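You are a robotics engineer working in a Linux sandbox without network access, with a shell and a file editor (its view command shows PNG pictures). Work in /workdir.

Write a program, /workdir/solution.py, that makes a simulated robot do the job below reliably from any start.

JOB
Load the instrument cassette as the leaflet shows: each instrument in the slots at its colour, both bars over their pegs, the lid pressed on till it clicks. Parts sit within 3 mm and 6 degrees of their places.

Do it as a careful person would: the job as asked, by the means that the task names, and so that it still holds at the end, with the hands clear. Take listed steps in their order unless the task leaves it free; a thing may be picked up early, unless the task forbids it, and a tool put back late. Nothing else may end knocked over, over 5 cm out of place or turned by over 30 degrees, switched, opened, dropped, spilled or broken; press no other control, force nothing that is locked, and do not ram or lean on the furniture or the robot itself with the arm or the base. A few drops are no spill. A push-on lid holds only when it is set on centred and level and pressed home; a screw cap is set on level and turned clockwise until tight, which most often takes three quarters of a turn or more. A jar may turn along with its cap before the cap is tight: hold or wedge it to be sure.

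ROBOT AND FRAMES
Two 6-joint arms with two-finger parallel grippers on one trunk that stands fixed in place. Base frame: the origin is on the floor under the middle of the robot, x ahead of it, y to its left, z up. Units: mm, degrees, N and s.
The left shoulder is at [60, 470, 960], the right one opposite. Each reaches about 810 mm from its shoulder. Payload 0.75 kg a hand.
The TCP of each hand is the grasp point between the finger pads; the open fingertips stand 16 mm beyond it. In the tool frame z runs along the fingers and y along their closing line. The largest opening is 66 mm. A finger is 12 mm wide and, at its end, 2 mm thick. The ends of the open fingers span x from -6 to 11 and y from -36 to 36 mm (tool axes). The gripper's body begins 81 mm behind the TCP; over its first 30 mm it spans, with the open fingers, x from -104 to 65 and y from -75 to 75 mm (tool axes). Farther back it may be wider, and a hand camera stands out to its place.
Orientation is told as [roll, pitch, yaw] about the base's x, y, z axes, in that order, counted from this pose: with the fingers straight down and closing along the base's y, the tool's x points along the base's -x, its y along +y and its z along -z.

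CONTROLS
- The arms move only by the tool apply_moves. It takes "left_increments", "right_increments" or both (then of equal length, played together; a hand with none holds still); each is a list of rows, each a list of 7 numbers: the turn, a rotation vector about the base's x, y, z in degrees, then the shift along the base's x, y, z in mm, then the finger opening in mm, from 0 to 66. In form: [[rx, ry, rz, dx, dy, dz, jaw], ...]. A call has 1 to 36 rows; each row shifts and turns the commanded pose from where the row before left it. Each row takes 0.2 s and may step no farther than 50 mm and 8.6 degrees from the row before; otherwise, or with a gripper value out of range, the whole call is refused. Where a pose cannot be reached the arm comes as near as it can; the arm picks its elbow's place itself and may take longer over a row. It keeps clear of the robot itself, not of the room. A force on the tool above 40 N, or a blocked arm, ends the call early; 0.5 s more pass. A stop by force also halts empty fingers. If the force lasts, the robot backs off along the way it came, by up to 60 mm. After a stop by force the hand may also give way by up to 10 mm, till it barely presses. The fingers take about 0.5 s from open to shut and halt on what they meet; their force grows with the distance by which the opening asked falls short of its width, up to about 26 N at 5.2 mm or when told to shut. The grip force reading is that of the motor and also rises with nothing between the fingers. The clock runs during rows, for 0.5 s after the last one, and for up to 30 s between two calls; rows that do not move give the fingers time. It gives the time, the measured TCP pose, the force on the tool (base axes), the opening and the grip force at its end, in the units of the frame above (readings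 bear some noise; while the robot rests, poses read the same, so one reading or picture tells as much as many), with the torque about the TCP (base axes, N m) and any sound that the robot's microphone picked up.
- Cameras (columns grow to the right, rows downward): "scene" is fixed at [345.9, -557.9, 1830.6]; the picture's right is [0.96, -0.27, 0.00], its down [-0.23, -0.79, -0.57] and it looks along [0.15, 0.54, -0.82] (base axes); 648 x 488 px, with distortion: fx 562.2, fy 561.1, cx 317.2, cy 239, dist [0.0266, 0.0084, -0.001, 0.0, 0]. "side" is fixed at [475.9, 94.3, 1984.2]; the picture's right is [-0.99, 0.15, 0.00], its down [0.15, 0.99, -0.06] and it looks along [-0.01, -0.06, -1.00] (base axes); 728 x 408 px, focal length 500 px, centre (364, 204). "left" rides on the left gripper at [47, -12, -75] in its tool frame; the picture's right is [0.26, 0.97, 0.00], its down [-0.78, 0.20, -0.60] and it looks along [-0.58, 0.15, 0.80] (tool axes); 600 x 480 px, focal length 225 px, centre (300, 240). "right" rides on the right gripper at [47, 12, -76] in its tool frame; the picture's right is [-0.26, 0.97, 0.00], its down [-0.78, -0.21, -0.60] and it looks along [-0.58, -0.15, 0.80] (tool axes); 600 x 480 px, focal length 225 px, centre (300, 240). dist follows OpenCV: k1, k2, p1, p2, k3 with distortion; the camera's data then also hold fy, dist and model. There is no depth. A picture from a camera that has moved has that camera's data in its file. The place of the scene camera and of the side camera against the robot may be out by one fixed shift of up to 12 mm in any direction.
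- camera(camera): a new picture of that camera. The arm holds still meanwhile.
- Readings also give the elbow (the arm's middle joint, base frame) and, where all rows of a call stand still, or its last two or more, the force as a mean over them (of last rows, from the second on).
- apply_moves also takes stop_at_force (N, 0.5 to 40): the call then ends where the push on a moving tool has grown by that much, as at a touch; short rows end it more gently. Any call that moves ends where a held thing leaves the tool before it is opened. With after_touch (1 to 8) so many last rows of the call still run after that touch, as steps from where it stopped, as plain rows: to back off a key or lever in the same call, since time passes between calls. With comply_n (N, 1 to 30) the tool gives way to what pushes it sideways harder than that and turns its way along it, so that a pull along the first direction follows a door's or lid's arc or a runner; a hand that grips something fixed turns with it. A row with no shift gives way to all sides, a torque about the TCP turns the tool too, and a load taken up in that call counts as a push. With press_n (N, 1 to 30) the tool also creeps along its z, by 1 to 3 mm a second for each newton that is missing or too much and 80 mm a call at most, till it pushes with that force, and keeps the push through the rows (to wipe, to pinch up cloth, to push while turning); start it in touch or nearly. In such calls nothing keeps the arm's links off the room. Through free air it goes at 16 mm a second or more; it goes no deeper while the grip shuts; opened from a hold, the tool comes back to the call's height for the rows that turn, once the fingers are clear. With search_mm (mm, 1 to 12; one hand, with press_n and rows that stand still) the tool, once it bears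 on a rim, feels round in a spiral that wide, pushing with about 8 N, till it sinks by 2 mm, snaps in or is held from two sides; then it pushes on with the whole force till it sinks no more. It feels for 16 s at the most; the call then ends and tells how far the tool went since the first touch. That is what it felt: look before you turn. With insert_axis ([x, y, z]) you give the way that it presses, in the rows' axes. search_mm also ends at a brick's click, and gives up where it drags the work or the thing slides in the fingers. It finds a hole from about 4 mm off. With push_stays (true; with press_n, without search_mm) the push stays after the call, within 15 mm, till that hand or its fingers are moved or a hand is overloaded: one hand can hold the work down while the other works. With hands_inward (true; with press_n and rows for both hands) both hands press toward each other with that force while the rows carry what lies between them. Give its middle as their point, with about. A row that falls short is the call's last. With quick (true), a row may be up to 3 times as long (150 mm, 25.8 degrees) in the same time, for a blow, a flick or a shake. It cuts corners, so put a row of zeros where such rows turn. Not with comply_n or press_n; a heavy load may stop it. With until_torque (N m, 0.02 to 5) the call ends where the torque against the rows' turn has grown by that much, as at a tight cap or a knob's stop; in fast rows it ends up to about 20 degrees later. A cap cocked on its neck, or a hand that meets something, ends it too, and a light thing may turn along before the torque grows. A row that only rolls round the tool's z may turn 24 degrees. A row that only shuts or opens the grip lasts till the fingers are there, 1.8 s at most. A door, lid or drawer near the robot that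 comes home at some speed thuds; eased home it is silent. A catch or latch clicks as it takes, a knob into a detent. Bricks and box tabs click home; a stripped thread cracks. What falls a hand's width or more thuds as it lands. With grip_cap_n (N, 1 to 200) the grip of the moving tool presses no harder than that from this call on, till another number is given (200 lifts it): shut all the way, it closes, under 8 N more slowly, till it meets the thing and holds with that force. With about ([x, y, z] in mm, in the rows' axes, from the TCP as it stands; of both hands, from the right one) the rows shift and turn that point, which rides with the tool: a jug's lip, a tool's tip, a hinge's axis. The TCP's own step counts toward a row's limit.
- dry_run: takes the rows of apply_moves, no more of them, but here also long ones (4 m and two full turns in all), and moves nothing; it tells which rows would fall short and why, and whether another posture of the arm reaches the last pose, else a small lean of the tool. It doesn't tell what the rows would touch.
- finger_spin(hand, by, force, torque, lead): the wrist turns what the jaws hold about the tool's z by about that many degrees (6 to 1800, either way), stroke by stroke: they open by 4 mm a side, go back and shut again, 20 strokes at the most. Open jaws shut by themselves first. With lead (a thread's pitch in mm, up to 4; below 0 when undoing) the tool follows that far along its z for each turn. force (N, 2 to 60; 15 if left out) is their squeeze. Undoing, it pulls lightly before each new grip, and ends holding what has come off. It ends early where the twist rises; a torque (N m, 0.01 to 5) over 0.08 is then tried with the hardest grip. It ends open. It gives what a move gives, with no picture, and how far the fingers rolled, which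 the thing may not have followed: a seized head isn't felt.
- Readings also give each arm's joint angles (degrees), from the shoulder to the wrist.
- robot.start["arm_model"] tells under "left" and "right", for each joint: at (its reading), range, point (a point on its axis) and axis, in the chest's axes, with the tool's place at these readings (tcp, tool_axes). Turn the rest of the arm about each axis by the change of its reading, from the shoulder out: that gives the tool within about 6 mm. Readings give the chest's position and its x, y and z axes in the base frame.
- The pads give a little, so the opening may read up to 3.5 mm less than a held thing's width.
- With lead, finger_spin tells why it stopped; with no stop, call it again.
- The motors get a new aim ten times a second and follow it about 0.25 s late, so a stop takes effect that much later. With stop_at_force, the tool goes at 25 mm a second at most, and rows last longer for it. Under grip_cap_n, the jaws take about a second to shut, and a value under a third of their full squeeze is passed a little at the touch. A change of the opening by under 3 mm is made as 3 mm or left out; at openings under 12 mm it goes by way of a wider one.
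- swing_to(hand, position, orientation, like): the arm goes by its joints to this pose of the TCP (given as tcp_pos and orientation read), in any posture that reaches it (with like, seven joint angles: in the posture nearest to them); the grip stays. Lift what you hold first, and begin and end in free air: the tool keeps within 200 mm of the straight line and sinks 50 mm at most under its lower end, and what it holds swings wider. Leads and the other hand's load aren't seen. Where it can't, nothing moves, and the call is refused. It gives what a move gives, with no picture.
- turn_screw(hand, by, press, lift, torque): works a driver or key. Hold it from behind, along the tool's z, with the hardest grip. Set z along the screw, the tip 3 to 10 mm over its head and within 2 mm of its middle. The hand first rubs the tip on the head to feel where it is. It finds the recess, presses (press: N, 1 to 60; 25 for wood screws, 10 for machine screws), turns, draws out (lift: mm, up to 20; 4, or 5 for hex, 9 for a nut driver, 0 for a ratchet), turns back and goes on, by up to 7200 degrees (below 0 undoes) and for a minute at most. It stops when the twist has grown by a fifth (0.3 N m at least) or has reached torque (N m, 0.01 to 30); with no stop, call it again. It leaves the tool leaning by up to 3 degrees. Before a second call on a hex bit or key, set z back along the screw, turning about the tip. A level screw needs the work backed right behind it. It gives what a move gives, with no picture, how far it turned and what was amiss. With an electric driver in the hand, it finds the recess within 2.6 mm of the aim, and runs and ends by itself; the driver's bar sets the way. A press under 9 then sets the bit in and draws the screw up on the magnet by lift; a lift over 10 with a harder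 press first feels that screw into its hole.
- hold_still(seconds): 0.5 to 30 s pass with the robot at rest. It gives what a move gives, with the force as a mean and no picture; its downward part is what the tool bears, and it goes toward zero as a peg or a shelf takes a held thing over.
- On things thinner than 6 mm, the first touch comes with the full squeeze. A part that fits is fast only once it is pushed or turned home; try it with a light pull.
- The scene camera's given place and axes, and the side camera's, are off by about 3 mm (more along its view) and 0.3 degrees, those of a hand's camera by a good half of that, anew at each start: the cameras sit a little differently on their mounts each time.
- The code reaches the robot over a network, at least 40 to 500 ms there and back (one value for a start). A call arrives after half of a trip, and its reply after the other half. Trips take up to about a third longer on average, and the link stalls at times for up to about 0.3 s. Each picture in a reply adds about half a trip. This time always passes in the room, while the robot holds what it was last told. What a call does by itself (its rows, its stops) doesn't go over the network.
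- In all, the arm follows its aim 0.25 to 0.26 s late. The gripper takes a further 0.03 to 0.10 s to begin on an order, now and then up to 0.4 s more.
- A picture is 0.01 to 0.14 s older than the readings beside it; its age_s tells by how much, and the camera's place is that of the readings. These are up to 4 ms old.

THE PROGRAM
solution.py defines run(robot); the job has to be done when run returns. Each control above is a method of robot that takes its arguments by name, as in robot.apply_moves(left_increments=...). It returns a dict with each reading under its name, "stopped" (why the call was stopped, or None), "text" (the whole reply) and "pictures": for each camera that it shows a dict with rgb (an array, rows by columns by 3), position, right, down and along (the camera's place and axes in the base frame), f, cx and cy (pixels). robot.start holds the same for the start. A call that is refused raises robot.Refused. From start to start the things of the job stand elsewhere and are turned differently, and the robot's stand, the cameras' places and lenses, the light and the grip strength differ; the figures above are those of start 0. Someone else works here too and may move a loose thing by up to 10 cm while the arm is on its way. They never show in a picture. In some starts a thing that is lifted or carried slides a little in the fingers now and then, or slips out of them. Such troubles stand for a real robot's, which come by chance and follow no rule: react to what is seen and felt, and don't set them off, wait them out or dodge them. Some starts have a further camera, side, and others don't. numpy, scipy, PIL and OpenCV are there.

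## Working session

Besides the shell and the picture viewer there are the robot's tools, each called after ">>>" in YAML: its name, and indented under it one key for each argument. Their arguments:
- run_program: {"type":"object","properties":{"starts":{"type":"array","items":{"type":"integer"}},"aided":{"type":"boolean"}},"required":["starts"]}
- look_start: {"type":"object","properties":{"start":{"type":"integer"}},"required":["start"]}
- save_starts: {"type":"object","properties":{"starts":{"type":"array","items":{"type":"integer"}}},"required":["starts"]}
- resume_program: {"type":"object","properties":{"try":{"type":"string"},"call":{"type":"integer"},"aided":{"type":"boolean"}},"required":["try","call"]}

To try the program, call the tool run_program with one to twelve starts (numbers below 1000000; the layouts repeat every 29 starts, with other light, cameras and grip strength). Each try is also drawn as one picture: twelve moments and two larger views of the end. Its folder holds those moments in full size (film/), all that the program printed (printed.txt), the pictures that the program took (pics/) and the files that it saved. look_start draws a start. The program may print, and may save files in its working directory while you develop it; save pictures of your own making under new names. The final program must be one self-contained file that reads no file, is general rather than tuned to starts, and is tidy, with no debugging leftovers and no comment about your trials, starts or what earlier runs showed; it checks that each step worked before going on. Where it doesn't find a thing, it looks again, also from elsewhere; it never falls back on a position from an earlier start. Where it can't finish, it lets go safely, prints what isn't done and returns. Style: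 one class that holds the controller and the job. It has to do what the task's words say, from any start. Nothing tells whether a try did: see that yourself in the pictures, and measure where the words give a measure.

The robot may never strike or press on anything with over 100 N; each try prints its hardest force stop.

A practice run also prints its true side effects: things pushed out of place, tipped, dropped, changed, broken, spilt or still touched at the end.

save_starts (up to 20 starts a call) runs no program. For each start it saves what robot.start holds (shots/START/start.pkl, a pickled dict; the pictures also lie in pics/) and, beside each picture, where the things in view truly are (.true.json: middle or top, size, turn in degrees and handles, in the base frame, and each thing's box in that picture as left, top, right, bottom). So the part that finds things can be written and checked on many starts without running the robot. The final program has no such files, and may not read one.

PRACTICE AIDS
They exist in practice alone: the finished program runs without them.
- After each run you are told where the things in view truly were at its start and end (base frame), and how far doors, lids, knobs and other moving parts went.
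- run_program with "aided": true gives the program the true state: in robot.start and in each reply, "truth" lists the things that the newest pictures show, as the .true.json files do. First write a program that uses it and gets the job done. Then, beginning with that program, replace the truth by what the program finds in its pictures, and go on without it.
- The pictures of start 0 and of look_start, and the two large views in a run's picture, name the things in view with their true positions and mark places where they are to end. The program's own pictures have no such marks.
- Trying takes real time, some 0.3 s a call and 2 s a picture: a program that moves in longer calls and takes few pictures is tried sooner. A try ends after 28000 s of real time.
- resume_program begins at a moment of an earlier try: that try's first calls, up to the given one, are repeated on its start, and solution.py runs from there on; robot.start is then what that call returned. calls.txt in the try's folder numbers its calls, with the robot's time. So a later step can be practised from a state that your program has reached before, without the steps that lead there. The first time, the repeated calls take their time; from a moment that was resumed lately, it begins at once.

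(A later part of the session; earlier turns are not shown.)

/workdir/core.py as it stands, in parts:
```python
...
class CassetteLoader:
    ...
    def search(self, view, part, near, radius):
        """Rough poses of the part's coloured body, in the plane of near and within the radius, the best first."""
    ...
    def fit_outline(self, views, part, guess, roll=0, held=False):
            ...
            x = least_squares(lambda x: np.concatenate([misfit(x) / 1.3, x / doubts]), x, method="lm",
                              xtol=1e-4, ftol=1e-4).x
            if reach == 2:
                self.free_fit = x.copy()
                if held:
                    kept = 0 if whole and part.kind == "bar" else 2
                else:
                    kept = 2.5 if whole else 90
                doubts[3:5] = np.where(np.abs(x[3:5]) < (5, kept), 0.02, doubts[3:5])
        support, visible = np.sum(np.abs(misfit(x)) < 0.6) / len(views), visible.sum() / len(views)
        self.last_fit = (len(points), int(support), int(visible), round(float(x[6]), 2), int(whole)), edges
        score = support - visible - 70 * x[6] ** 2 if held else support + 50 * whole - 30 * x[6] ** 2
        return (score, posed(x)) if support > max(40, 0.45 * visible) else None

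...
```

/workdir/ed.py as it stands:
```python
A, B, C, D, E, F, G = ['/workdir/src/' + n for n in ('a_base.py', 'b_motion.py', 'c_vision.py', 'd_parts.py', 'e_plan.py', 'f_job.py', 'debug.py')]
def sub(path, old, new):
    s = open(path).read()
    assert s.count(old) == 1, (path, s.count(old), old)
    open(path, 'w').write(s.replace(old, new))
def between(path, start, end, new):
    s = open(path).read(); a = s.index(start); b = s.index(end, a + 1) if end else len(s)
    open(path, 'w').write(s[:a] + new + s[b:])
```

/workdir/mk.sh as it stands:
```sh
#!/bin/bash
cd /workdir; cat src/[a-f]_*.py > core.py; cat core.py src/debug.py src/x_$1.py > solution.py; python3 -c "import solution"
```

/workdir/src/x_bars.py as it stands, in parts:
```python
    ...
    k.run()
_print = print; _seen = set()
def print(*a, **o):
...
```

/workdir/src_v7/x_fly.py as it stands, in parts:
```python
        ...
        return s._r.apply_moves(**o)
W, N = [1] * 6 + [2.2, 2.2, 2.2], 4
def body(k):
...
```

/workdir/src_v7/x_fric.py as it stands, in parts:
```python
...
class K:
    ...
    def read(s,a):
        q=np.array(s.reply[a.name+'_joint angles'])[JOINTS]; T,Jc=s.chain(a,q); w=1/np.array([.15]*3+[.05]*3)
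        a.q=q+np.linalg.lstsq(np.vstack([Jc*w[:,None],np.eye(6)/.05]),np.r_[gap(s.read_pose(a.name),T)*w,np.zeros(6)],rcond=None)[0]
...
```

>>> run_program:
  starts: [427,433,434,435,436,437,438,439]

```text
start 427: the program crashed; ended at 805 s after 402 calls; force stops 0; side effects: none; picture: runs/050_start427/film.png
truly, at the start (base frame, mm): blue mirror middle [460.0, 245.0, 925.0], turned -92.0 degrees; red explorer middle [448.0, 339.0, 925.0], turned -92.0 degrees; green scaler middle [443.0, 184.0, 925.0], turned -92.0 degrees; yellow excavator middle [447.0, 308.0, 925.0], turned -92.0 degrees; purple plugger middle [444.0, 215.0, 925.0], turned -92.0 degrees; orange burnisher middle [446.0, 277.0, 925.0], turned -92.0 degrees; retaining bar middle [590.0, 245.0, 921.0], turned -92.0 degrees; retaining bar middle [584.0, 46.0, 921.0], turned -92.0 degrees; cassette lid middle [452.0, -164.0, 922.0], turned -92.0 degrees; instrument cassette middle [439.0, 57.0, 927.0], turned -92.0 degrees; instrument board middle [478.0, 44.0, 914.0], turned -92.0 degrees
truly, at the end (base frame, mm): blue mirror middle [455.0, 119.0, 926.0], turned -92.0 degrees; red explorer middle [439.0, 95.0, 926.0], turned -92.0 degrees; green scaler middle [439.0, 70.0, 926.0], turned -92.0 degrees; yellow excavator middle [439.0, 45.0, 926.0], turned -92.0 degrees; purple plugger middle [438.0, 20.0, 926.0], turned -92.0 degrees; orange burnisher middle [435.0, -5.0, 926.0], turned -92.0 degrees; retaining bar middle [472.0, 57.0, 936.0], turned -92.0 degrees; retaining bar middle [497.0, 55.0, 934.0], turned -91.0 degrees; cassette lid middle [452.0, -164.0, 922.0], turned -92.0 degrees; instrument board middle [478.0, 44.0, 914.0], turned -92.0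 degrees; instrument cassette middle [439.0, 57.0, 927.0], turned -92.0 degrees; leaflet middle [782.0, 49.0, 1033.0], turned -97.0 degrees; folded scrub top middle [714.0, -442.0, 929.0], turned -91.0 degrees; folded scrub top middle [720.0, -438.0, 909.0], turned -93.0 degrees
DROP fir [ 91 153 3 5 0 -79] c234
DROP fir [147 188 8 0 0 -82] c270
DROP fir [146 190 8 0 0 -84] c300
DROP sec [ 57 -1 20 -7 0 -89] c397
CRASH

start 433: the program crashed; ended at 415 s after 218 calls; force stops 0; side effects: none; picture: runs/050_start433/film.png
truly, at the start (base frame, mm): blue mirror middle [419.0, 242.0, 925.0], turned -82.0 degrees; red explorer middle [391.0, 332.0, 925.0], turned -82.0 degrees; green scaler middle [413.0, 179.0, 925.0], turned -82.0 degrees; yellow excavator middle [395.0, 301.0, 925.0], turned -82.0 degrees; purple plugger middle [408.0, 209.0, 925.0], turned -82.0 degrees; orange burnisher middle [400.0, 271.0, 925.0], turned -82.0 degrees; retaining bar middle [547.0, 265.0, 921.0], turned -82.0 degrees; retaining bar middle [576.0, 67.0, 921.0], turned -82.0 degrees; cassette lid middle [482.0, -162.0, 922.0], turned -82.0 degrees; instrument cassette middle [431.0, 53.0, 927.0], turned -82.0 degrees; instrument board middle [472.0, 47.0, 914.0], turned -82.0 degrees
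truly, at the end (base frame, mm): blue mirror middle [437.0, 117.0, 926.0], turned -82.0 degrees; red explorer middle [425.0, 91.0, 926.0], turned -82.0 degrees; green scaler middle [429.0, 66.0, 926.0], turned -82.0 degrees; yellow excavator middle [432.0, 41.0, 926.0], turned -82.0 degrees; purple plugger middle [435.0, 16.0, 926.0], turned -82.0 degrees; orange burnisher middle [441.0, -8.0, 926.0], turned -82.0 degrees; retaining bar middle [518.0, 189.0, 913.0], turned -81.0 degrees; retaining bar middle [575.0, 67.0, 921.0], turned -82.0 degrees; cassette lid middle [482.0, -162.0, 922.0], turned -82.0 degrees; instrument board middle [472.0, 47.0, 914.0], turned -82.0 degrees; instrument cassette middle [431.0, 53.0, 927.0], turned -82.0 degrees; leaflet middle [791.0, 50.0, 1033.0], turned -96.0 degrees; rumpled scrub top middle [618.0, 555.0, 944.0], its own corners (two of the hem, then the upper outer ends) [[640.0, 463.0, 903.0], [598.0, 563.0, 902.0], [758.0, 494.0, 912.0], [569.0, 478.0, 901.0]], the middle of its top edge [635.0, 669.0, 905.0], 12% lying open
DROP fir [105 121 1 0 0 -89] c213
CRASH

start 434: the program crashed; ended at 540 s after 233 calls; force stops 0; side effects: none; picture: runs/050_start434/film.png
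truly, at the start (base frame, mm): blue mirror middle [480.0, 306.0, 925.0], turned -77.0 degrees; red explorer middle [445.0, 393.0, 925.0], turned -77.0 degrees; green scaler middle [479.0, 242.0, 925.0], turned -77.0 degrees; yellow excavator middle [452.0, 363.0, 925.0], turned -77.0 degrees; purple plugger middle [472.0, 272.0, 925.0], turned -77.0 degrees; orange burnisher middle [459.0, 333.0, 925.0], turned -77.0 degrees; retaining bar middle [606.0, 338.0, 921.0], turned -77.0 degrees; retaining bar middle [650.0, 143.0, 921.0], turned -77.0 degrees; cassette lid middle [575.0, -93.0, 922.0], turned -77.0 degrees; instrument cassette middle [507.0, 118.0, 927.0], turned -77.0 degrees; instrument board middle [549.0, 115.0, 914.0], turned -77.0 degrees; rumpled scrub top middle [655.0, 633.0, 944.0], its own corners (two of the hem, then the upper outer ends) [[684.0, 543.0, 903.0], [634.0, 639.0, 902.0], [799.0, 583.0, 912.0], [612.0, 553.0, 901.0]], the middle of its top edge [662.0, 748.0, 905.0], 12% lying open
truly, at the end (base frame, mm): blue mirror middle [508.0, 184.0, 926.0], turned -77.0 degrees; red explorer middle [496.0, 156.0, 926.0], turned -78.0 degrees; green scaler middle [502.0, 132.0, 926.0], turned -78.0 degrees; yellow excavator middle [507.0, 107.0, 926.0], turned -77.0 degrees; purple plugger middle [514.0, 83.0, 926.0], turned -78.0 degrees; orange burnisher middle [518.0, 58.0, 926.0], turned -77.0 degrees; retaining bar middle [566.0, 192.0, 945.0], turned -77.0 degrees; retaining bar middle [650.0, 143.0, 921.0], turned -77.0 degrees; cassette lid middle [575.0, -93.0, 922.0], turned -77.0 degrees; instrument board middle [549.0, 115.0, 914.0], turned -77.0 degrees; instrument cassette middle [505.0, 120.0, 927.0], turned -77.0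 degrees; leaflet middle [823.0, 219.0, 1033.0], turned -84.0 degrees; rumpled scrub top middle [655.0, 633.0, 944.0], its own corners (two of the hem, then the upper outer ends) [[684.0, 543.0, 903.0], [634.0, 639.0, 902.0], [799.0, 583.0, 912.0], [612.0, 553.0, 901.0]], the middle of its top edge [662.0, 748.0, 905.0], 12% lying open
DROP fir [ 73 59 32 0 -10 -90] c228
CRASH

start 435: the program crashed; ended at 496 s after 246 calls; force stops 0; side effects: none; picture: runs/050_start435/film.png
truly, at the start (base frame, mm): blue mirror middle [486.0, 236.0, 925.0], turned -86.0 degrees; red explorer middle [465.0, 327.0, 925.0], turned -86.0 degrees; green scaler middle [475.0, 173.0, 925.0], turned -86.0 degrees; yellow excavator middle [467.0, 297.0, 925.0], turned -86.0 degrees; purple plugger middle [473.0, 204.0, 925.0], turned -86.0 degrees; orange burnisher middle [469.0, 266.0, 925.0], turned -86.0 degrees; retaining bar middle [616.0, 249.0, 921.0], turned -86.0 degrees; retaining bar middle [629.0, 49.0, 921.0], turned -86.0 degrees; cassette lid middle [471.0, -205.0, 920.0], turned -83.0 degrees; instrument cassette middle [484.0, 46.0, 927.0], turned -86.0 degrees; instrument board middle [524.0, 37.0, 914.0], turned -86.0 degrees
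truly, at the end (base frame, mm): blue mirror middle [493.0, 110.0, 926.0], turned -86.0 degrees; red explorer middle [481.0, 84.0, 926.0], turned -86.0 degrees; green scaler middle [482.0, 59.0, 926.0], turned -86.0 degrees; yellow excavator middle [484.0, 34.0, 926.0], turned -86.0 degrees; purple plugger middle [487.0, 9.0, 926.0], turned -86.0 degrees; orange burnisher middle [488.0, -16.0, 926.0], turned -86.0 degrees; retaining bar middle [578.0, 171.0, 913.0], turned -87.0 degrees; retaining bar middle [629.0, 49.0, 921.0], turned -86.0 degrees; cassette lid middle [471.0, -205.0, 920.0], turned -83.0 degrees; instrument board middle [524.0, 37.0, 914.0], turned -86.0 degrees; instrument cassette middle [484.0, 46.0, 927.0], turned -86.0 degrees; leaflet middle [837.0, 53.0, 1033.0], turned -75.0 degrees; rumpled scrub top middle [709.0, 532.0, 944.0], its own corners (two of the hem, then the upper outer ends) [[724.0, 439.0, 903.0], [690.0, 541.0, 902.0], [843.0, 460.0, 912.0], [654.0, 459.0, 901.0]], the middle of its top edge [734.0, 645.0, 905.0], 12% lying open
DROP fir [103 118 0 7 0 -91] c241
CRASH

start 436: the program crashed; ended at 537 s after 252 calls; force stops 0; side effects: none; picture: runs/050_start436/film.png
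truly, at the start (base frame, mm): blue mirror middle [445.0, 290.0, 925.0], turned -82.0 degrees; red explorer middle [417.0, 380.0, 925.0], turned -82.0 degrees; green scaler middle [439.0, 227.0, 925.0], turned -82.0 degrees; yellow excavator middle [421.0, 350.0, 925.0], turned -82.0 degrees; purple plugger middle [434.0, 258.0, 925.0], turned -82.0 degrees; orange burnisher middle [426.0, 319.0, 925.0], turned -82.0 degrees; retaining bar middle [573.0, 313.0, 921.0], turned -82.0 degrees; retaining bar middle [601.0, 115.0, 921.0], turned -82.0 degrees; cassette lid middle [508.0, -114.0, 922.0], turned -82.0 degrees; instrument cassette middle [457.0, 101.0, 927.0], turned -82.0 degrees; instrument board middle [498.0, 95.0, 914.0], turned -82.0 degrees
truly, at the end (base frame, mm): blue mirror middle [462.0, 166.0, 926.0], turned -82.0 degrees; red explorer middle [452.0, 139.0, 926.0], turned -82.0 degrees; green scaler middle [455.0, 114.0, 926.0], turned -82.0 degrees; yellow excavator middle [458.0, 90.0, 926.0], turned -82.0 degrees; purple plugger middle [462.0, 65.0, 926.0], turned -82.0 degrees; orange burnisher middle [466.0, 39.0, 926.0], turned -82.0 degrees; retaining bar middle [550.0, 251.0, 913.0], turned -81.0 degrees; retaining bar middle [601.0, 115.0, 921.0], turned -82.0 degrees; cassette lid middle [508.0, -114.0, 922.0], turned -82.0 degrees; instrument board middle [498.0, 95.0, 914.0], turned -82.0 degrees; instrument cassette middle [457.0, 101.0, 927.0], turned -82.0 degrees; leaflet middle [788.0, 121.0, 1033.0], turned -82.0 degrees; rumpled scrub top middle [645.0, 603.0, 944.0], its own corners (two of the hem, then the upper outer ends) [[666.0, 511.0, 903.0], [624.0, 611.0, 902.0], [784.0, 542.0, 912.0], [595.0, 526.0, 901.0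]], the middle of its top edge [661.0, 717.0, 905.0], 12% lying open
DROP fir [ 88 114 31 6 20 -110] c215
DROP fir [113 134 1 0 0 -89] c247
CRASH

start 437: the program crashed; ended at 413 s after 226 calls; force stops 0; side effects: none; picture: runs/050_start437/film.png
truly, at the start (base frame, mm): blue mirror middle [445.0, 231.0, 925.0], turned -93.0 degrees; red explorer middle [435.0, 324.0, 925.0], turned -93.0 degrees; green scaler middle [428.0, 169.0, 925.0], turned -93.0 degrees; yellow excavator middle [433.0, 293.0, 925.0], turned -93.0 degrees; purple plugger middle [429.0, 200.0, 925.0], turned -93.0 degrees; orange burnisher middle [432.0, 262.0, 925.0], turned -93.0 degrees; retaining bar middle [576.0, 229.0, 921.0], turned -93.0 degrees; retaining bar middle [566.0, 29.0, 921.0], turned -93.0 degrees; cassette lid middle [431.0, -179.0, 922.0], turned -93.0 degrees; instrument cassette middle [422.0, 43.0, 927.0], turned -93.0 degrees; instrument board middle [461.0, 29.0, 914.0], turned -93.0 degrees
truly, at the end (base frame, mm): blue mirror middle [439.0, 105.0, 926.0], turned -93.0 degrees; red explorer middle [423.0, 81.0, 926.0], turned -93.0 degrees; green scaler middle [422.0, 56.0, 926.0], turned -93.0 degrees; yellow excavator middle [422.0, 31.0, 926.0], turned -93.0 degrees; purple plugger middle [419.0, 6.0, 926.0], turned -93.0 degrees; orange burnisher middle [418.0, -19.0, 926.0], turned -93.0 degrees; retaining bar middle [562.0, 208.0, 921.0], turned -93.0 degrees; retaining bar middle [566.0, 29.0, 921.0], turned -93.0 degrees; cassette lid middle [431.0, -179.0, 922.0], turned -93.0 degrees; instrument board middle [461.0, 29.0, 914.0], turned -93.0 degrees; instrument cassette middle [422.0, 43.0, 927.0], turned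 -93.0 degrees; leaflet middle [766.0, -20.0, 1033.0], turned -106.0 degrees; rumpled scrub top middle [701.0, 500.0, 944.0], its own corners (two of the hem, then the upper outer ends) [[705.0, 406.0, 903.0], [682.0, 512.0, 902.0], [826.0, 414.0, 912.0], [638.0, 434.0, 901.0]], the middle of its top edge [738.0, 609.0, 905.0], 12% lying open; folded scrub top middle [690.0, -460.0, 929.0], turned -91.0 degrees; folded scrub top middle [696.0, -456.0, 909.0], turned -94.0 degrees
DROP fir [133 171 9 4 0 -90] c221
CRASH

start 438: the program crashed; ended at 659 s after 300 calls; force stops 0; side effects: none; picture: runs/050_start438/film.png
truly, at the start (base frame, mm): blue mirror middle [510.0, 249.0, 925.0], turned -96.0 degrees; red explorer middle [505.0, 343.0, 925.0], turned -96.0 degrees; green scaler middle [489.0, 189.0, 925.0], turned -96.0 degrees; yellow excavator middle [502.0, 312.0, 925.0], turned -96.0 degrees; purple plugger middle [492.0, 220.0, 925.0], turned -96.0 degrees; orange burnisher middle [499.0, 281.0, 925.0], turned -96.0 degrees; retaining bar middle [640.0, 240.0, 921.0], turned -96.0 degrees; retaining bar middle [620.0, 41.0, 921.0], turned -96.0 degrees; cassette lid middle [475.0, -159.0, 922.0], turned -96.0 degrees
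truly, at the end (base frame, mm): blue mirror middle [498.0, 123.0, 926.0], turned -96.0 degrees; red explorer middle [480.0, 100.0, 926.0], turned -96.0 degrees; green scaler middle [477.0, 76.0, 926.0], turned -96.0 degrees; yellow excavator middle [476.0, 50.0, 926.0], turned -96.0 degrees; purple plugger middle [473.0, 26.0, 926.0], turned -96.0 degrees; orange burnisher middle [470.0, 1.0, 926.0], turned -96.0 degrees; retaining bar middle [551.0, 120.0, 946.0], turned -93.0 degrees; retaining bar middle [620.0, 41.0, 921.0], turned -96.0 degrees; cassette lid middle [475.0, -159.0, 922.0], turned -96.0 degrees; instrument board middle [515.0, 47.0, 914.0], turned -96.0 degrees; instrument cassette middle [477.0, 63.0, 927.0], turned -96.0 degrees; leaflet middle [830.0, 27.0, 1033.0], turned -108.0 degrees; folded scrub top middle [718.0, -454.0, 929.0], turned -94.0 degrees; folded scrub top middle [724.0, -450.0, 909.0], turned -97.0 degrees
DROP fir [115 149 -1 10 0 -82] c265
DROP fir [ 68 64 33 0 -10 -88] c295
CRASH

start 439: the program crashed; ended at 433 s after 239 calls; force stops 0; side effects: none; picture: runs/050_start439/film.png
truly, at the start (base frame, mm): blue mirror middle [445.0, 305.0, 925.0], turned -78.0 degrees; red explorer middle [412.0, 393.0, 925.0], turned -78.0 degrees; green scaler middle [444.0, 241.0, 925.0], turned -78.0 degrees; yellow excavator middle [418.0, 362.0, 925.0], turned -78.0 degrees; purple plugger middle [437.0, 271.0, 925.0], turned -78.0 degrees; orange burnisher middle [424.0, 332.0, 925.0], turned -78.0 degrees; retaining bar middle [572.0, 336.0, 921.0], turned -78.0 degrees; retaining bar middle [613.0, 140.0, 921.0], turned -78.0 degrees; cassette lid middle [535.0, -95.0, 922.0], turned -78.0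 degrees; instrument cassette middle [470.0, 117.0, 927.0], turned -78.0 degrees; instrument board middle [512.0, 114.0, 914.0], turned -78.0 degrees
truly, at the end (base frame, mm): blue mirror middle [471.0, 182.0, 926.0], turned -79.0 degrees; red explorer middle [461.0, 155.0, 926.0], turned -78.0 degrees; green scaler middle [467.0, 130.0, 926.0], turned -78.0 degrees; yellow excavator middle [472.0, 106.0, 926.0], turned -79.0 degrees; purple plugger middle [476.0, 81.0, 926.0], turned -78.0 degrees; orange burnisher middle [483.0, 57.0, 926.0], turned -78.0 degrees; retaining bar middle [546.0, 300.0, 915.0], turned -79.0 degrees; retaining bar middle [613.0, 140.0, 921.0], turned -78.0 degrees; cassette lid middle [535.0, -95.0, 922.0], turned -78.0 degrees; instrument board middle [512.0, 114.0, 914.0], turned -78.0 degrees; instrument cassette middle [469.0, 118.0, 927.0], turned -78.0 degrees; leaflet middle [802.0, 126.0, 1033.0], turned -75.0 degrees; rumpled scrub top middle [624.0, 630.0, 944.0], its own corners (two of the hem, then the upper outer ends) [[652.0, 540.0, 903.0], [604.0, 636.0, 902.0], [767.0, 578.0, 912.0], [580.0, 550.0, 901.0]], the middle of its top edge [633.0, 745.0, 905.0], 12% lying open
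DROP fir [113 163 5 83 0 -91] c234
CRASH
```

```bash
cd /workdir && tail -22 runs/050_start433/log.txt | cut -c1-170; for r in runs/050*; do tail -1 $r/log.txt; done
```

```text
    elif self.grasp(arm, part, grip, leeway=1 + attempt // 5):
         ~~~~~~~~~~^^^^^^^^^^^^^^^^^^^^^^^^^^^^^^^^^^^^^^^^^^
  File "solution.py", line 1174, in grasp
    if not self.still_there(arm, part, 6, leeway):
           ~~~~~~~~~~~~~~~~^^^^^^^^^^^^^^^^^^^^^^
  File "solution.py", line 1163, in still_there
    if not self.spot([self.look(arm)], part, before, 30, rolls=ROLLS[part.kind]):
           ~~~~~~~~~^^^^^^^^^^^^^^^^^^^^^^^^^^^^^^^^^^^^^^^^^^^^^^^^^^^^^^^^^^^^
  File "solution.py", line 1461, in spot
    view = views[-1]; s.last_fit = s.last_holes = None; ok = super().spot(views, part, near, radius, rises, rolls[::-1])
                                                             ~~~~~~~~~~~~^^^^^^^^^^^^^^^^^^^^^^^^^^^^^^^^^^^^^^^^^^^^^^^
  File "solution.py", line 842, in spot
    best = best_of(first_fit(*option) for option in product(rises, rolls, slopes))
  File "solution.py", line 171, in best_of
    return max(filter(None, fits), key=lambda fit: fit[0], default=None)
  File "solution.py", line 842, in <genexpr>
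    best = best_of(first_fit(*option) for option in product(rises, rolls, slopes))
                   ~~~~~~~~~^^^^^^^^^
  File "solution.py", line 832, in first_fit
    for guess in [*self.search(view, part, plane, radius)] + [near] * part.done:
                                                             ~~~~~~~^~~~~~~~~~~
TypeError: can't multiply sequence by non-int of type 'numpy.bool'
TypeError: can't multiply sequence by non-int of type 'numpy.bool'
TypeError: can't multiply sequence by non-int of type 'numpy.bool'
TypeError: can't multiply sequence by non-int of type 'numpy.bool'
TypeError: can't multiply sequence by non-int of type 'numpy.bool'
TypeError: can't multiply sequence by non-int of type 'numpy.bool'
TypeError: can't multiply sequence by non-int of type 'numpy.bool'
TypeError: can't multiply sequence by non-int of type 'numpy.bool'
TypeError: can't multiply sequence by non-int of type 'numpy.bool'
```

```bash
cd /workdir && python3 - <<'E'
from ed import *
sub(D, "for guess in [*self.search(view, part, plane, radius)] + [near] * part.done:", "for guess in [*self.search(view, part, plane, radius)] + ([near] if part.done else []):")
E
grep -n "\] \* " src/[a-f]_*.py | cut -c1-170; cat t3.py; ./mk.sh job; time python3 t3.py 3 13 2>&1 | tail; ./mk.sh bars
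```

```text
src/b_motion.py:50:            link = turn(*arm.axes[i] * (q[i] - arm.zero[i]))
src/b_motion.py:102:            rows += [[*(step[3:] / count).tolist(), *(step[:3] / count).tolist(), arm.jaw]] * count
src/b_motion.py:104:        rows += [[0.0] * 6 + [arm.jaw]] * rest
src/b_motion.py:171:        return q + np.eye(6)[1] * rise / self.chain(arm, q)[1][2, 1]
src/c_vision.py:113:        steps = np.mgrid[-12:13, -12:13, 0:1].reshape(3, -1).T[:, None] * HOLE_PITCH
src/c_vision.py:161:            return np.concatenate(errors + [x / ([30] * 3 + [3] + [1, 1, 2.5, 2.5, 2.5] + [1.7] * 3 + [0.17] * 3)])
src/d_parts.py:64:        points = part.hull[ring[side]] * back + part.hull[np.roll(ring, -1)[side]] * (1 - back)
src/d_parts.py:65:        normals = unit(sides[side][:, ::-1] * (1, -1))
src/d_parts.py:73:        probes = pixels[:, None] + normals[:, None] * offsets[:, None]
src/d_parts.py:75:        fall = (profile[:, :-4] - profile[:, 4:]) * free[:, :-4] * free[:, 4:]
src/d_parts.py:91:            colours = sample(view.rgb, edges[:, None] + normals[:, None] * offsets)
src/e_plan.py:15:            goal = turn(outward[1] * extra, -outward[0] * extra) @ self.posture(head + turned, lean)
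src/e_plan.py:113:        blade = np.vstack([filled(BLADE, (3, 4, 24)), SPINE] + [HEEL] * heel)
src/e_plan.py:146:        for box, half in self.obstacles(part) + [(pose @ PLATE, RIM * (1, 1, 0))] * (part.kind == "lid"):
src/f_job.py:13:            square = np.cross(held[:3, 0], unit(held[:3, 0] * (1, 0, 1)))
src/f_job.py:19:            held = held @ shift(z=part.half[1] * np.sin(np.radians(abs(square @ held[:3, 0]))))
src/f_job.py:145:        goal = shift(*-self.misplacement(part)[0] * self.cassette[:3, 0]) @ self.tool(arm)
import sys,os,json; os.chdir('/workdir/v'); sys.path.insert(0,'/workdir')
from solution import *
import solution,mock,glob
solution.print=lambda *a,**k:(Dbg.out.append('[%s]'%a[0]) if ':' in str(a[0]) or not isinstance(a[0],str) else None)
REST=dict(zip([c+' instrument' for c in 'green purple blue orange yellow red'.split()],[shift(0,126+31*j,11.5) for j in range(6)]))
REST.update({'first bar':shift(145,193,7.5)@turn(z=-90),'second bar':shift(145,-7,7.5)@turn(z=-90)})
def spot(s,v,p,near,r,rises=0,rolls=0):
    if p.pose is None: p.pose=REST[p.name]
    return True
def set_jaw(s,a,o,rest=4,**k):
    mock.Mock.w=s.w; CassetteLoader.set_jaw(s,a,o,rest,**k)
pl=Dbg.plan
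def plan(s,p):
    r=pl(s,p); s.w=r[1].width-1; g=r[1]; y=g.tool[:3,1]; z=g.tool[:3,2]
    s.out.append('%s:%s l%.0f r%.0f s%.0f o%.0f j%.0f%s'%(p.name[:3],r[0].name[0],np.degrees(np.arccos(-z[2])),np.degrees(np.arcsin(y[2])),wrapped(heading(y),90),carry(g.tool,PAD)[0]*np.sign(z[0] if abs(z[0])>abs(z[1]) else 1),g.jaw,(' H%.0f'%p6(r[2])[5])*(p.kind=='lid') if length((r[2]-p.home)[:2,3])<1 else ' STAGE%s'%p6(r[2])[[1,5]])); return r
for n in map(int,sys.argv[1:]):
    TT={t['name']:t for f in glob.glob(f'../shots/{n}/pics/000_*.true.json') for t in json.load(open(f))['things']}; T=TT.get('instrument cassette',dict(centre=[548,113],yaw=-89)); W=shift(*T['centre'][:2],913.5)@turn(z=T['yaw']+90)
    l=TT['cassette lid']; REST['lid']=inverse(W)@shift(*l['centre'][:2],913.5+14.5)@turn(z=l['yaw'])
    Dbg.find_tags=lambda s,v:(W,'orange purple yellow green red blue'.split()); Dbg.sight_floor=lambda s,a,v:a.sightings.append(0) or True; Dbg.dump=lambda s:print(n,' | '.join(x for x in s.out if 'l30 r0 s0 o0' not in x.replace('-0','0')))
    Dbg.spot=spot; Dbg.misplacement=CassetteLoader.misplacement; Dbg.spot_in_hand=lambda *a:True; Dbg.set_jaw=set_jaw; Dbg.plan=plan; Dbg.out=[]; Dbg.checkpoint=lambda s:0; Dbg.press=lambda s,a:setattr(s,'clicked',True) or True; Dbg.say=Dbg.log; Dbg.new_view=lambda *a:SimpleNamespace(pose=0)
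    try: run(mock.Mock(n))
    except Exception as e: traceback.print_exc(limit=-4)
3 gre:l l22 r-0 s-0 o0 j23 | fir:l l41 r-6 s8 o20 j28 | sec:l l43 r-13 s8 o-66 j29 | lid:r l45 r-0 s0 o-0 j27 H-90
13 gre:l l22 r-0 s-0 o0 j23 | fir:l l48 r-20 s8 o0 j30 | sec:r l41 r6 s-8 o-66 j28 | lid:r l36 r-0 s0 o-0 j27 H-90
real	0m10.867s
user	0m10.951s
sys	0m0.066s
```

>>> run_program:
  starts: [427,433,434,435,436,438]

```text
start 427: the program ran to its end; ended at 1606 s after 752 calls; force stops 0; side effects: none; picture: runs/051_start427/film.png
truly, at the start (base frame, mm): blue mirror middle [460.0, 245.0, 925.0], turned -92.0 degrees; red explorer middle [448.0, 339.0, 925.0], turned -92.0 degrees; green scaler middle [443.0, 184.0, 925.0], turned -92.0 degrees; yellow excavator middle [447.0, 308.0, 925.0], turned -92.0 degrees; purple plugger middle [444.0, 215.0, 925.0], turned -92.0 degrees; orange burnisher middle [446.0, 277.0, 925.0], turned -92.0 degrees; retaining bar middle [590.0, 245.0, 921.0], turned -92.0 degrees; retaining bar middle [584.0, 46.0, 921.0], turned -92.0 degrees; cassette lid middle [452.0, -164.0, 922.0], turned -92.0 degrees; instrument cassette middle [439.0, 57.0, 927.0], turned -92.0 degrees; instrument board middle [478.0, 44.0, 914.0], turned -92.0 degrees
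truly, at the end (base frame, mm): blue mirror middle [456.0, 121.0, 926.0], turned -92.0 degrees; red explorer middle [436.0, 96.0, 926.0], turned -92.0 degrees; green scaler middle [436.0, 71.0, 926.0], turned -92.0 degrees; yellow excavator middle [436.0, 46.0, 926.0], turned -92.0 degrees; purple plugger middle [437.0, 22.0, 926.0], turned -92.0 degrees; orange burnisher middle [435.0, -3.0, 926.0], turned -92.0 degrees; retaining bar middle [471.0, 58.0, 936.0], turned -92.0 degrees; retaining bar middle [403.0, 60.0, 936.0], turned -92.0 degrees; cassette lid middle [437.0, 59.0, 953.0], turned -92.0 degrees; rumpled scrub top middle [711.0, 518.0, 944.0], its own corners (two of the hem, then the upper outer ends) [[716.0, 424.0, 903.0], [693.0, 530.0, 902.0], [838.0, 434.0, 912.0], [649.0, 451.0, 901.0]], the middle of its top edge [747.0, 628.0, 905.0], 12% lying open; folded scrub top middle [714.0, -442.0, 929.0], turned -91.0 degrees; folded scrub top middle [720.0, -438.0, 909.0], turned -93.0 degrees; instrument cassette middle [437.0, 59.0, 927.0], turned -92.0 degrees
DROP fir [101 98 2 90 0 -90] c226
DROP fir [ 77 62 32 0 -9 -93] c294
DROP fir [105 168 1 0 0 -90] c325
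DROP sec [ 64 -1 20 6 0 -88] c400
DROP sec [ 61 -2 22 8 0 -93] c432
second bar: the fingers didn't get hold of it
DROP sec [ 64 2 22 5 0 -91] c503
DRAW c542 [ 64. 2. 22. 5. -0. -91.] -> [ 73. 0. 21. 0. -0. -89.]
SLIDE gre [-4. -0.1 -0.5] c616
SLIDE gre [ 3.2 -0.5 0.2] c636
SLIDE ora [-9.8 0.4 0.1] c660
SLIDE pur [-8.4 -0.3 0.3] c686
SLIDE yel [-6.4 0. -0.3] c703
The cassette is loaded and closed.

start 433: the program ran to its end; ended at 1182 s after 586 calls; force stops 0; side effects: none; picture: runs/051_start433/film.png
truly, at the start (base frame, mm): blue mirror middle [419.0, 242.0, 925.0], turned -82.0 degrees; red explorer middle [391.0, 332.0, 925.0], turned -82.0 degrees; green scaler middle [413.0, 179.0, 925.0], turned -82.0 degrees; yellow excavator middle [395.0, 301.0, 925.0], turned -82.0 degrees; purple plugger middle [408.0, 209.0, 925.0], turned -82.0 degrees; orange burnisher middle [400.0, 271.0, 925.0], turned -82.0 degrees; retaining bar middle [547.0, 265.0, 921.0], turned -82.0 degrees; retaining bar middle [576.0, 67.0, 921.0], turned -82.0 degrees; cassette lid middle [482.0, -162.0, 922.0], turned -82.0 degrees; instrument cassette middle [431.0, 53.0, 927.0], turned -82.0 degrees; instrument board middle [472.0, 47.0, 914.0], turned -82.0 degrees
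truly, at the end (base frame, mm): blue mirror middle [438.0, 117.0, 926.0], turned -82.0 degrees; red explorer middle [426.0, 91.0, 926.0], turned -81.0 degrees; green scaler middle [429.0, 66.0, 926.0], turned -82.0 degrees; yellow excavator middle [434.0, 41.0, 926.0], turned -82.0 degrees; purple plugger middle [437.0, 16.0, 926.0], turned -82.0 degrees; orange burnisher middle [441.0, -9.0, 926.0], turned -81.0 degrees; retaining bar middle [466.0, 58.0, 936.0], turned -82.0 degrees; retaining bar middle [398.0, 49.0, 936.0], turned -82.0 degrees; cassette lid middle [432.0, 53.0, 953.0], turned -82.0 degrees; rumpled scrub top middle [618.0, 555.0, 944.0], its own corners (two of the hem, then the upper outer ends) [[640.0, 463.0, 903.0], [598.0, 563.0, 902.0], [758.0, 494.0, 912.0], [569.0, 478.0, 901.0]], the middle of its top edge [635.0, 669.0, 905.0], 12% lying open; instrument cassette middle [432.0, 53.0, 927.0], turned -82.0 degrees
DROP fir [108 126 1 0 0 -90] c238
DROP fir [ 72 56 32 0 -10 -89] c275
DROP fir [144 186 7 0 0 -86] c305
DROP sec [ 71 -1 22 80 0 -87] c380
second bar: the fingers didn't get hold of it
DROP sec [ 15 30 35 0 0 -64] c472
DROP sec [ 31 30 35 -5 -4 -62] c502
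The cassette is loaded and closed.

start 434: the program ran to its end; ended at 1945 s after 715 calls; force stops 0; side effects: none; picture: runs/051_start434/film.png
truly, at the start (base frame, mm): blue mirror middle [480.0, 306.0, 925.0], turned -77.0 degrees; red explorer middle [445.0, 393.0, 925.0], turned -77.0 degrees; green scaler middle [479.0, 242.0, 925.0], turned -77.0 degrees; yellow excavator middle [452.0, 363.0, 925.0], turned -77.0 degrees; purple plugger middle [472.0, 272.0, 925.0], turned -77.0 degrees; orange burnisher middle [459.0, 333.0, 925.0], turned -77.0 degrees; retaining bar middle [606.0, 338.0, 921.0], turned -77.0 degrees; retaining bar middle [650.0, 143.0, 921.0], turned -77.0 degrees; cassette lid middle [575.0, -93.0, 922.0], turned -77.0 degrees; instrument cassette middle [507.0, 118.0, 927.0], turned -77.0 degrees; instrument board middle [549.0, 115.0, 914.0], turned -77.0 degrees; rumpled scrub top middle [655.0, 633.0, 944.0], its own corners (two of the hem, then the upper outer ends) [[684.0, 543.0, 903.0], [634.0, 639.0, 902.0], [799.0, 583.0, 912.0], [612.0, 553.0, 901.0]], the middle of its top edge [662.0, 748.0, 905.0], 12% lying open
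truly, at the end (base frame, mm): blue mirror middle [498.0, 184.0, 926.0], turned -74.0 degrees; red explorer middle [490.0, 155.0, 926.0], turned -74.0 degrees; green scaler middle [497.0, 131.0, 926.0], turned -74.0 degrees; yellow excavator middle [504.0, 107.0, 926.0], turned -74.0 degrees; purple plugger middle [511.0, 83.0, 926.0], turned -74.0 degrees; orange burnisher middle [519.0, 59.0, 926.0], turned -74.0 degrees; retaining bar middle [534.0, 129.0, 936.0], turned -74.0 degrees; retaining bar middle [469.0, 110.0, 936.0], turned -74.0 degrees; cassette lid middle [501.0, 119.0, 953.0], turned -74.0 degrees; instrument cassette middle [501.0, 119.0, 927.0], turned -74.0 degrees; rumpled scrub top middle [655.0, 633.0, 944.0], its own corners (two of the hem, then the upper outer ends) [[684.0, 543.0, 903.0], [634.0, 639.0, 902.0], [799.0, 583.0, 912.0], [612.0, 553.0, 901.0]], the middle of its top edge [662.0, 748.0, 905.0], 12% lying open; instrument board middle [549.0, 115.0, 914.0], turned -77.0 degrees
DROP fir [138 185 7 0 0 -98] c221
DROP fir [ 70 58 32 0 -10 -90] c252
DROP fir [140 183 8 0 0 -89] c289
DROP sec [143 -1 7 0 0 -86] c372
DROP sec [103 0 1 90 0 -92] c459
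CASSETTE MOVED [-6.5 3.4 0. 0. 0. 3. ]
second bar: it isn't in the hand as it should be
DROP sec [ 1 26 36 0 0 -69] c603
The cassette is loaded and closed.

start 435: the program ran to its end; ended at 1674 s after 739 calls; force stops 0; side effects: none; picture: runs/051_start435/film.png
truly, at the start (base frame, mm): blue mirror middle [486.0, 236.0, 925.0], turned -86.0 degrees; red explorer middle [465.0, 327.0, 925.0], turned -86.0 degrees; green scaler middle [475.0, 173.0, 925.0], turned -86.0 degrees; yellow excavator middle [467.0, 297.0, 925.0], turned -86.0 degrees; purple plugger middle [473.0, 204.0, 925.0], turned -86.0 degrees; orange burnisher middle [469.0, 266.0, 925.0], turned -86.0 degrees; retaining bar middle [616.0, 249.0, 921.0], turned -86.0 degrees; retaining bar middle [629.0, 49.0, 921.0], turned -86.0 degrees; cassette lid middle [471.0, -205.0, 920.0], turned -83.0 degrees; instrument cassette middle [484.0, 46.0, 927.0], turned -86.0 degrees; instrument board middle [524.0, 37.0, 914.0], turned -86.0 degrees
truly, at the end (base frame, mm): blue mirror middle [475.0, 118.0, 926.0], turned -80.0 degrees; red explorer middle [463.0, 90.0, 926.0], turned -81.0 degrees; green scaler middle [467.0, 65.0, 926.0], turned -81.0 degrees; yellow excavator middle [473.0, 41.0, 926.0], turned -81.0 degrees; purple plugger middle [475.0, 16.0, 926.0], turned -81.0 degrees; orange burnisher middle [480.0, -8.0, 926.0], turned -81.0 degrees; retaining bar middle [503.0, 59.0, 936.0], turned -81.0 degrees; retaining bar middle [435.0, 48.0, 936.0], turned -81.0 degrees; cassette lid middle [469.0, 53.0, 953.0], turned -81.0 degrees; rumpled scrub top middle [709.0, 532.0, 944.0], its own corners (two of the hem, then the upper outer ends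) [[724.0, 439.0, 903.0], [690.0, 541.0, 902.0], [843.0, 460.0, 912.0], [654.0, 459.0, 901.0]], the middle of its top edge [734.0, 645.0, 905.0], 12% lying open; instrument cassette middle [469.0, 53.0, 927.0], turned -81.0 degrees
DROP fir [118 142 1 8 0 -90] c257
DROP fir [103 107 0 6 0 -91] c289
DROP fir [114 90 5 80 0 -91] c324
DROP sec [110 -5 -1 5 0 -84] c483
CASSETTE MOVED [-7.2 3.6 0. 0. 0. 2.6]
CASSETTE MOVED [-14. 8. 0. 0. 0. 5.4]
second bar: a pose is out of the left arm's reach
DROP sec [ -57 30 28 0 -7 -108] c585
DROP sec [ -54 24 29 0 -6 -103] c617
The cassette is loaded and closed.

start 436: the program ran to its end; ended at 1154 s after 543 calls; force stops 0; side effects: none; picture: runs/051_start436/film.png
truly, at the start (base frame, mm): blue mirror middle [445.0, 290.0, 925.0], turned -82.0 degrees; red explorer middle [417.0, 380.0, 925.0], turned -82.0 degrees; green scaler middle [439.0, 227.0, 925.0], turned -82.0 degrees; yellow excavator middle [421.0, 350.0, 925.0], turned -82.0 degrees; purple plugger middle [434.0, 258.0, 925.0], turned -82.0 degrees; orange burnisher middle [426.0, 319.0, 925.0], turned -82.0 degrees; retaining bar middle [573.0, 313.0, 921.0], turned -82.0 degrees; retaining bar middle [601.0, 115.0, 921.0], turned -82.0 degrees; cassette lid middle [508.0, -114.0, 922.0], turned -82.0 degrees; instrument cassette middle [457.0, 101.0, 927.0], turned -82.0 degrees; instrument board middle [498.0, 95.0, 914.0], turned -82.0 degrees
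truly, at the end (base frame, mm): blue mirror middle [463.0, 166.0, 926.0], turned -82.0 degrees; red explorer middle [452.0, 139.0, 926.0], turned -82.0 degrees; green scaler middle [454.0, 114.0, 926.0], turned -82.0 degrees; yellow excavator middle [460.0, 90.0, 926.0], turned -82.0 degrees; purple plugger middle [461.0, 64.0, 926.0], turned -82.0 degrees; orange burnisher middle [465.0, 40.0, 926.0], turned -82.0 degrees; retaining bar middle [490.0, 107.0, 936.0], turned -82.0 degrees; retaining bar middle [423.0, 97.0, 936.0], turned -82.0 degrees; cassette lid middle [457.0, 102.0, 953.0], turned -81.0 degrees; rumpled scrub top middle [645.0, 603.0, 944.0], its own corners (two of the hem, then the upper outer ends) [[666.0, 511.0, 903.0], [624.0, 611.0, 902.0], [784.0, 542.0, 912.0], [595.0, 526.0, 901.0]], the middle of its top edge [661.0, 717.0, 905.0], 12% lying open; instrument cassette middle [457.0, 102.0, 927.0], turned -82.0 degrees; instrument board middle [498.0, 95.0, 914.0], turned -82.0 degrees
DROP fir [ 88 113 30 8 20 -120] c218
DROP fir [144 192 7 0 0 -90] c252
DROP fir [117 143 1 0 0 -90] c287
DROP sec [141 -3 10 9 0 -90] c362
DROP sec [ -1 -1 23 0 0 -90] c392
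DROP sec [ -7 1 23 0 0 -90] c421
The cassette is loaded and closed.

start 438: the program ran to its end; ended at 1544 s after 692 calls; force stops 0; side effects: none; picture: runs/051_start438/film.png
truly, at the start (base frame, mm): blue mirror middle [510.0, 249.0, 925.0], turned -96.0 degrees; red explorer middle [505.0, 343.0, 925.0], turned -96.0 degrees; green scaler middle [489.0, 189.0, 925.0], turned -96.0 degrees; yellow excavator middle [502.0, 312.0, 925.0], turned -96.0 degrees; purple plugger middle [492.0, 220.0, 925.0], turned -96.0 degrees; orange burnisher middle [499.0, 281.0, 925.0], turned -96.0 degrees; retaining bar middle [640.0, 240.0, 921.0], turned -96.0 degrees; retaining bar middle [620.0, 41.0, 921.0], turned -96.0 degrees; cassette lid middle [475.0, -159.0, 922.0], turned -96.0 degrees
truly, at the end (base frame, mm): blue mirror middle [503.0, 124.0, 926.0], turned -97.0 degrees; red explorer middle [487.0, 101.0, 926.0], turned -97.0 degrees; green scaler middle [484.0, 77.0, 926.0], turned -97.0 degrees; yellow excavator middle [479.0, 52.0, 926.0], turned -97.0 degrees; purple plugger middle [477.0, 27.0, 926.0], turned -97.0 degrees; orange burnisher middle [473.0, 2.0, 926.0], turned -97.0 degrees; retaining bar middle [516.0, 60.0, 936.0], turned -97.0 degrees; retaining bar middle [448.0, 68.0, 936.0], turned -97.0 degrees; cassette lid middle [482.0, 64.0, 953.0], turned -97.0 degrees; folded scrub top middle [718.0, -454.0, 929.0], turned -94.0 degrees; folded scrub top middle [724.0, -450.0, 909.0], turned -97.0 degrees; instrument cassette middle [482.0, 64.0, 927.0], turned -97.0 degrees
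DROP fir [132 170 4 0 4 -65] c232
DROP fir [ 99 132 1 90 0 -81] c262
DROP fir [ 41 9 28 5 -6 -72] c334
DROP sec [ 35 32 37 0 0 -52] c475
DROP sec [ 41 37 35 0 -2 -90] c506
CASSETTE MOVED [ 4. 0.2 0. 0. 0. -1. ]
DROP sec [ 16 31 35 0 -2 -95] c544
SLIDE pur [-2.9 -0.1 -0. ] c590
The cassette is loaded and closed.
```

```bash
cd /workdir && python3 - <<'E'
from ed import *
sub(D, "np.abs(x[3:5]) < (5, kept)", "np.abs(x[3:5]) < (5 * len(views), kept)")
s=open('src/x_bars.py').read()
between('src/x_fly.py', '_print = print', None, s[s.index('_print = print'):])
sub('src/x_fly.py', "[1] * 6 + [2.2, 2.2, 2.2], 4", "[1] * 6 + [1, 1, 1.5], 5")
E
rm -rf src_v7; cp -r src src_v7; ./mk.sh fly
```

```text
(no output)
```

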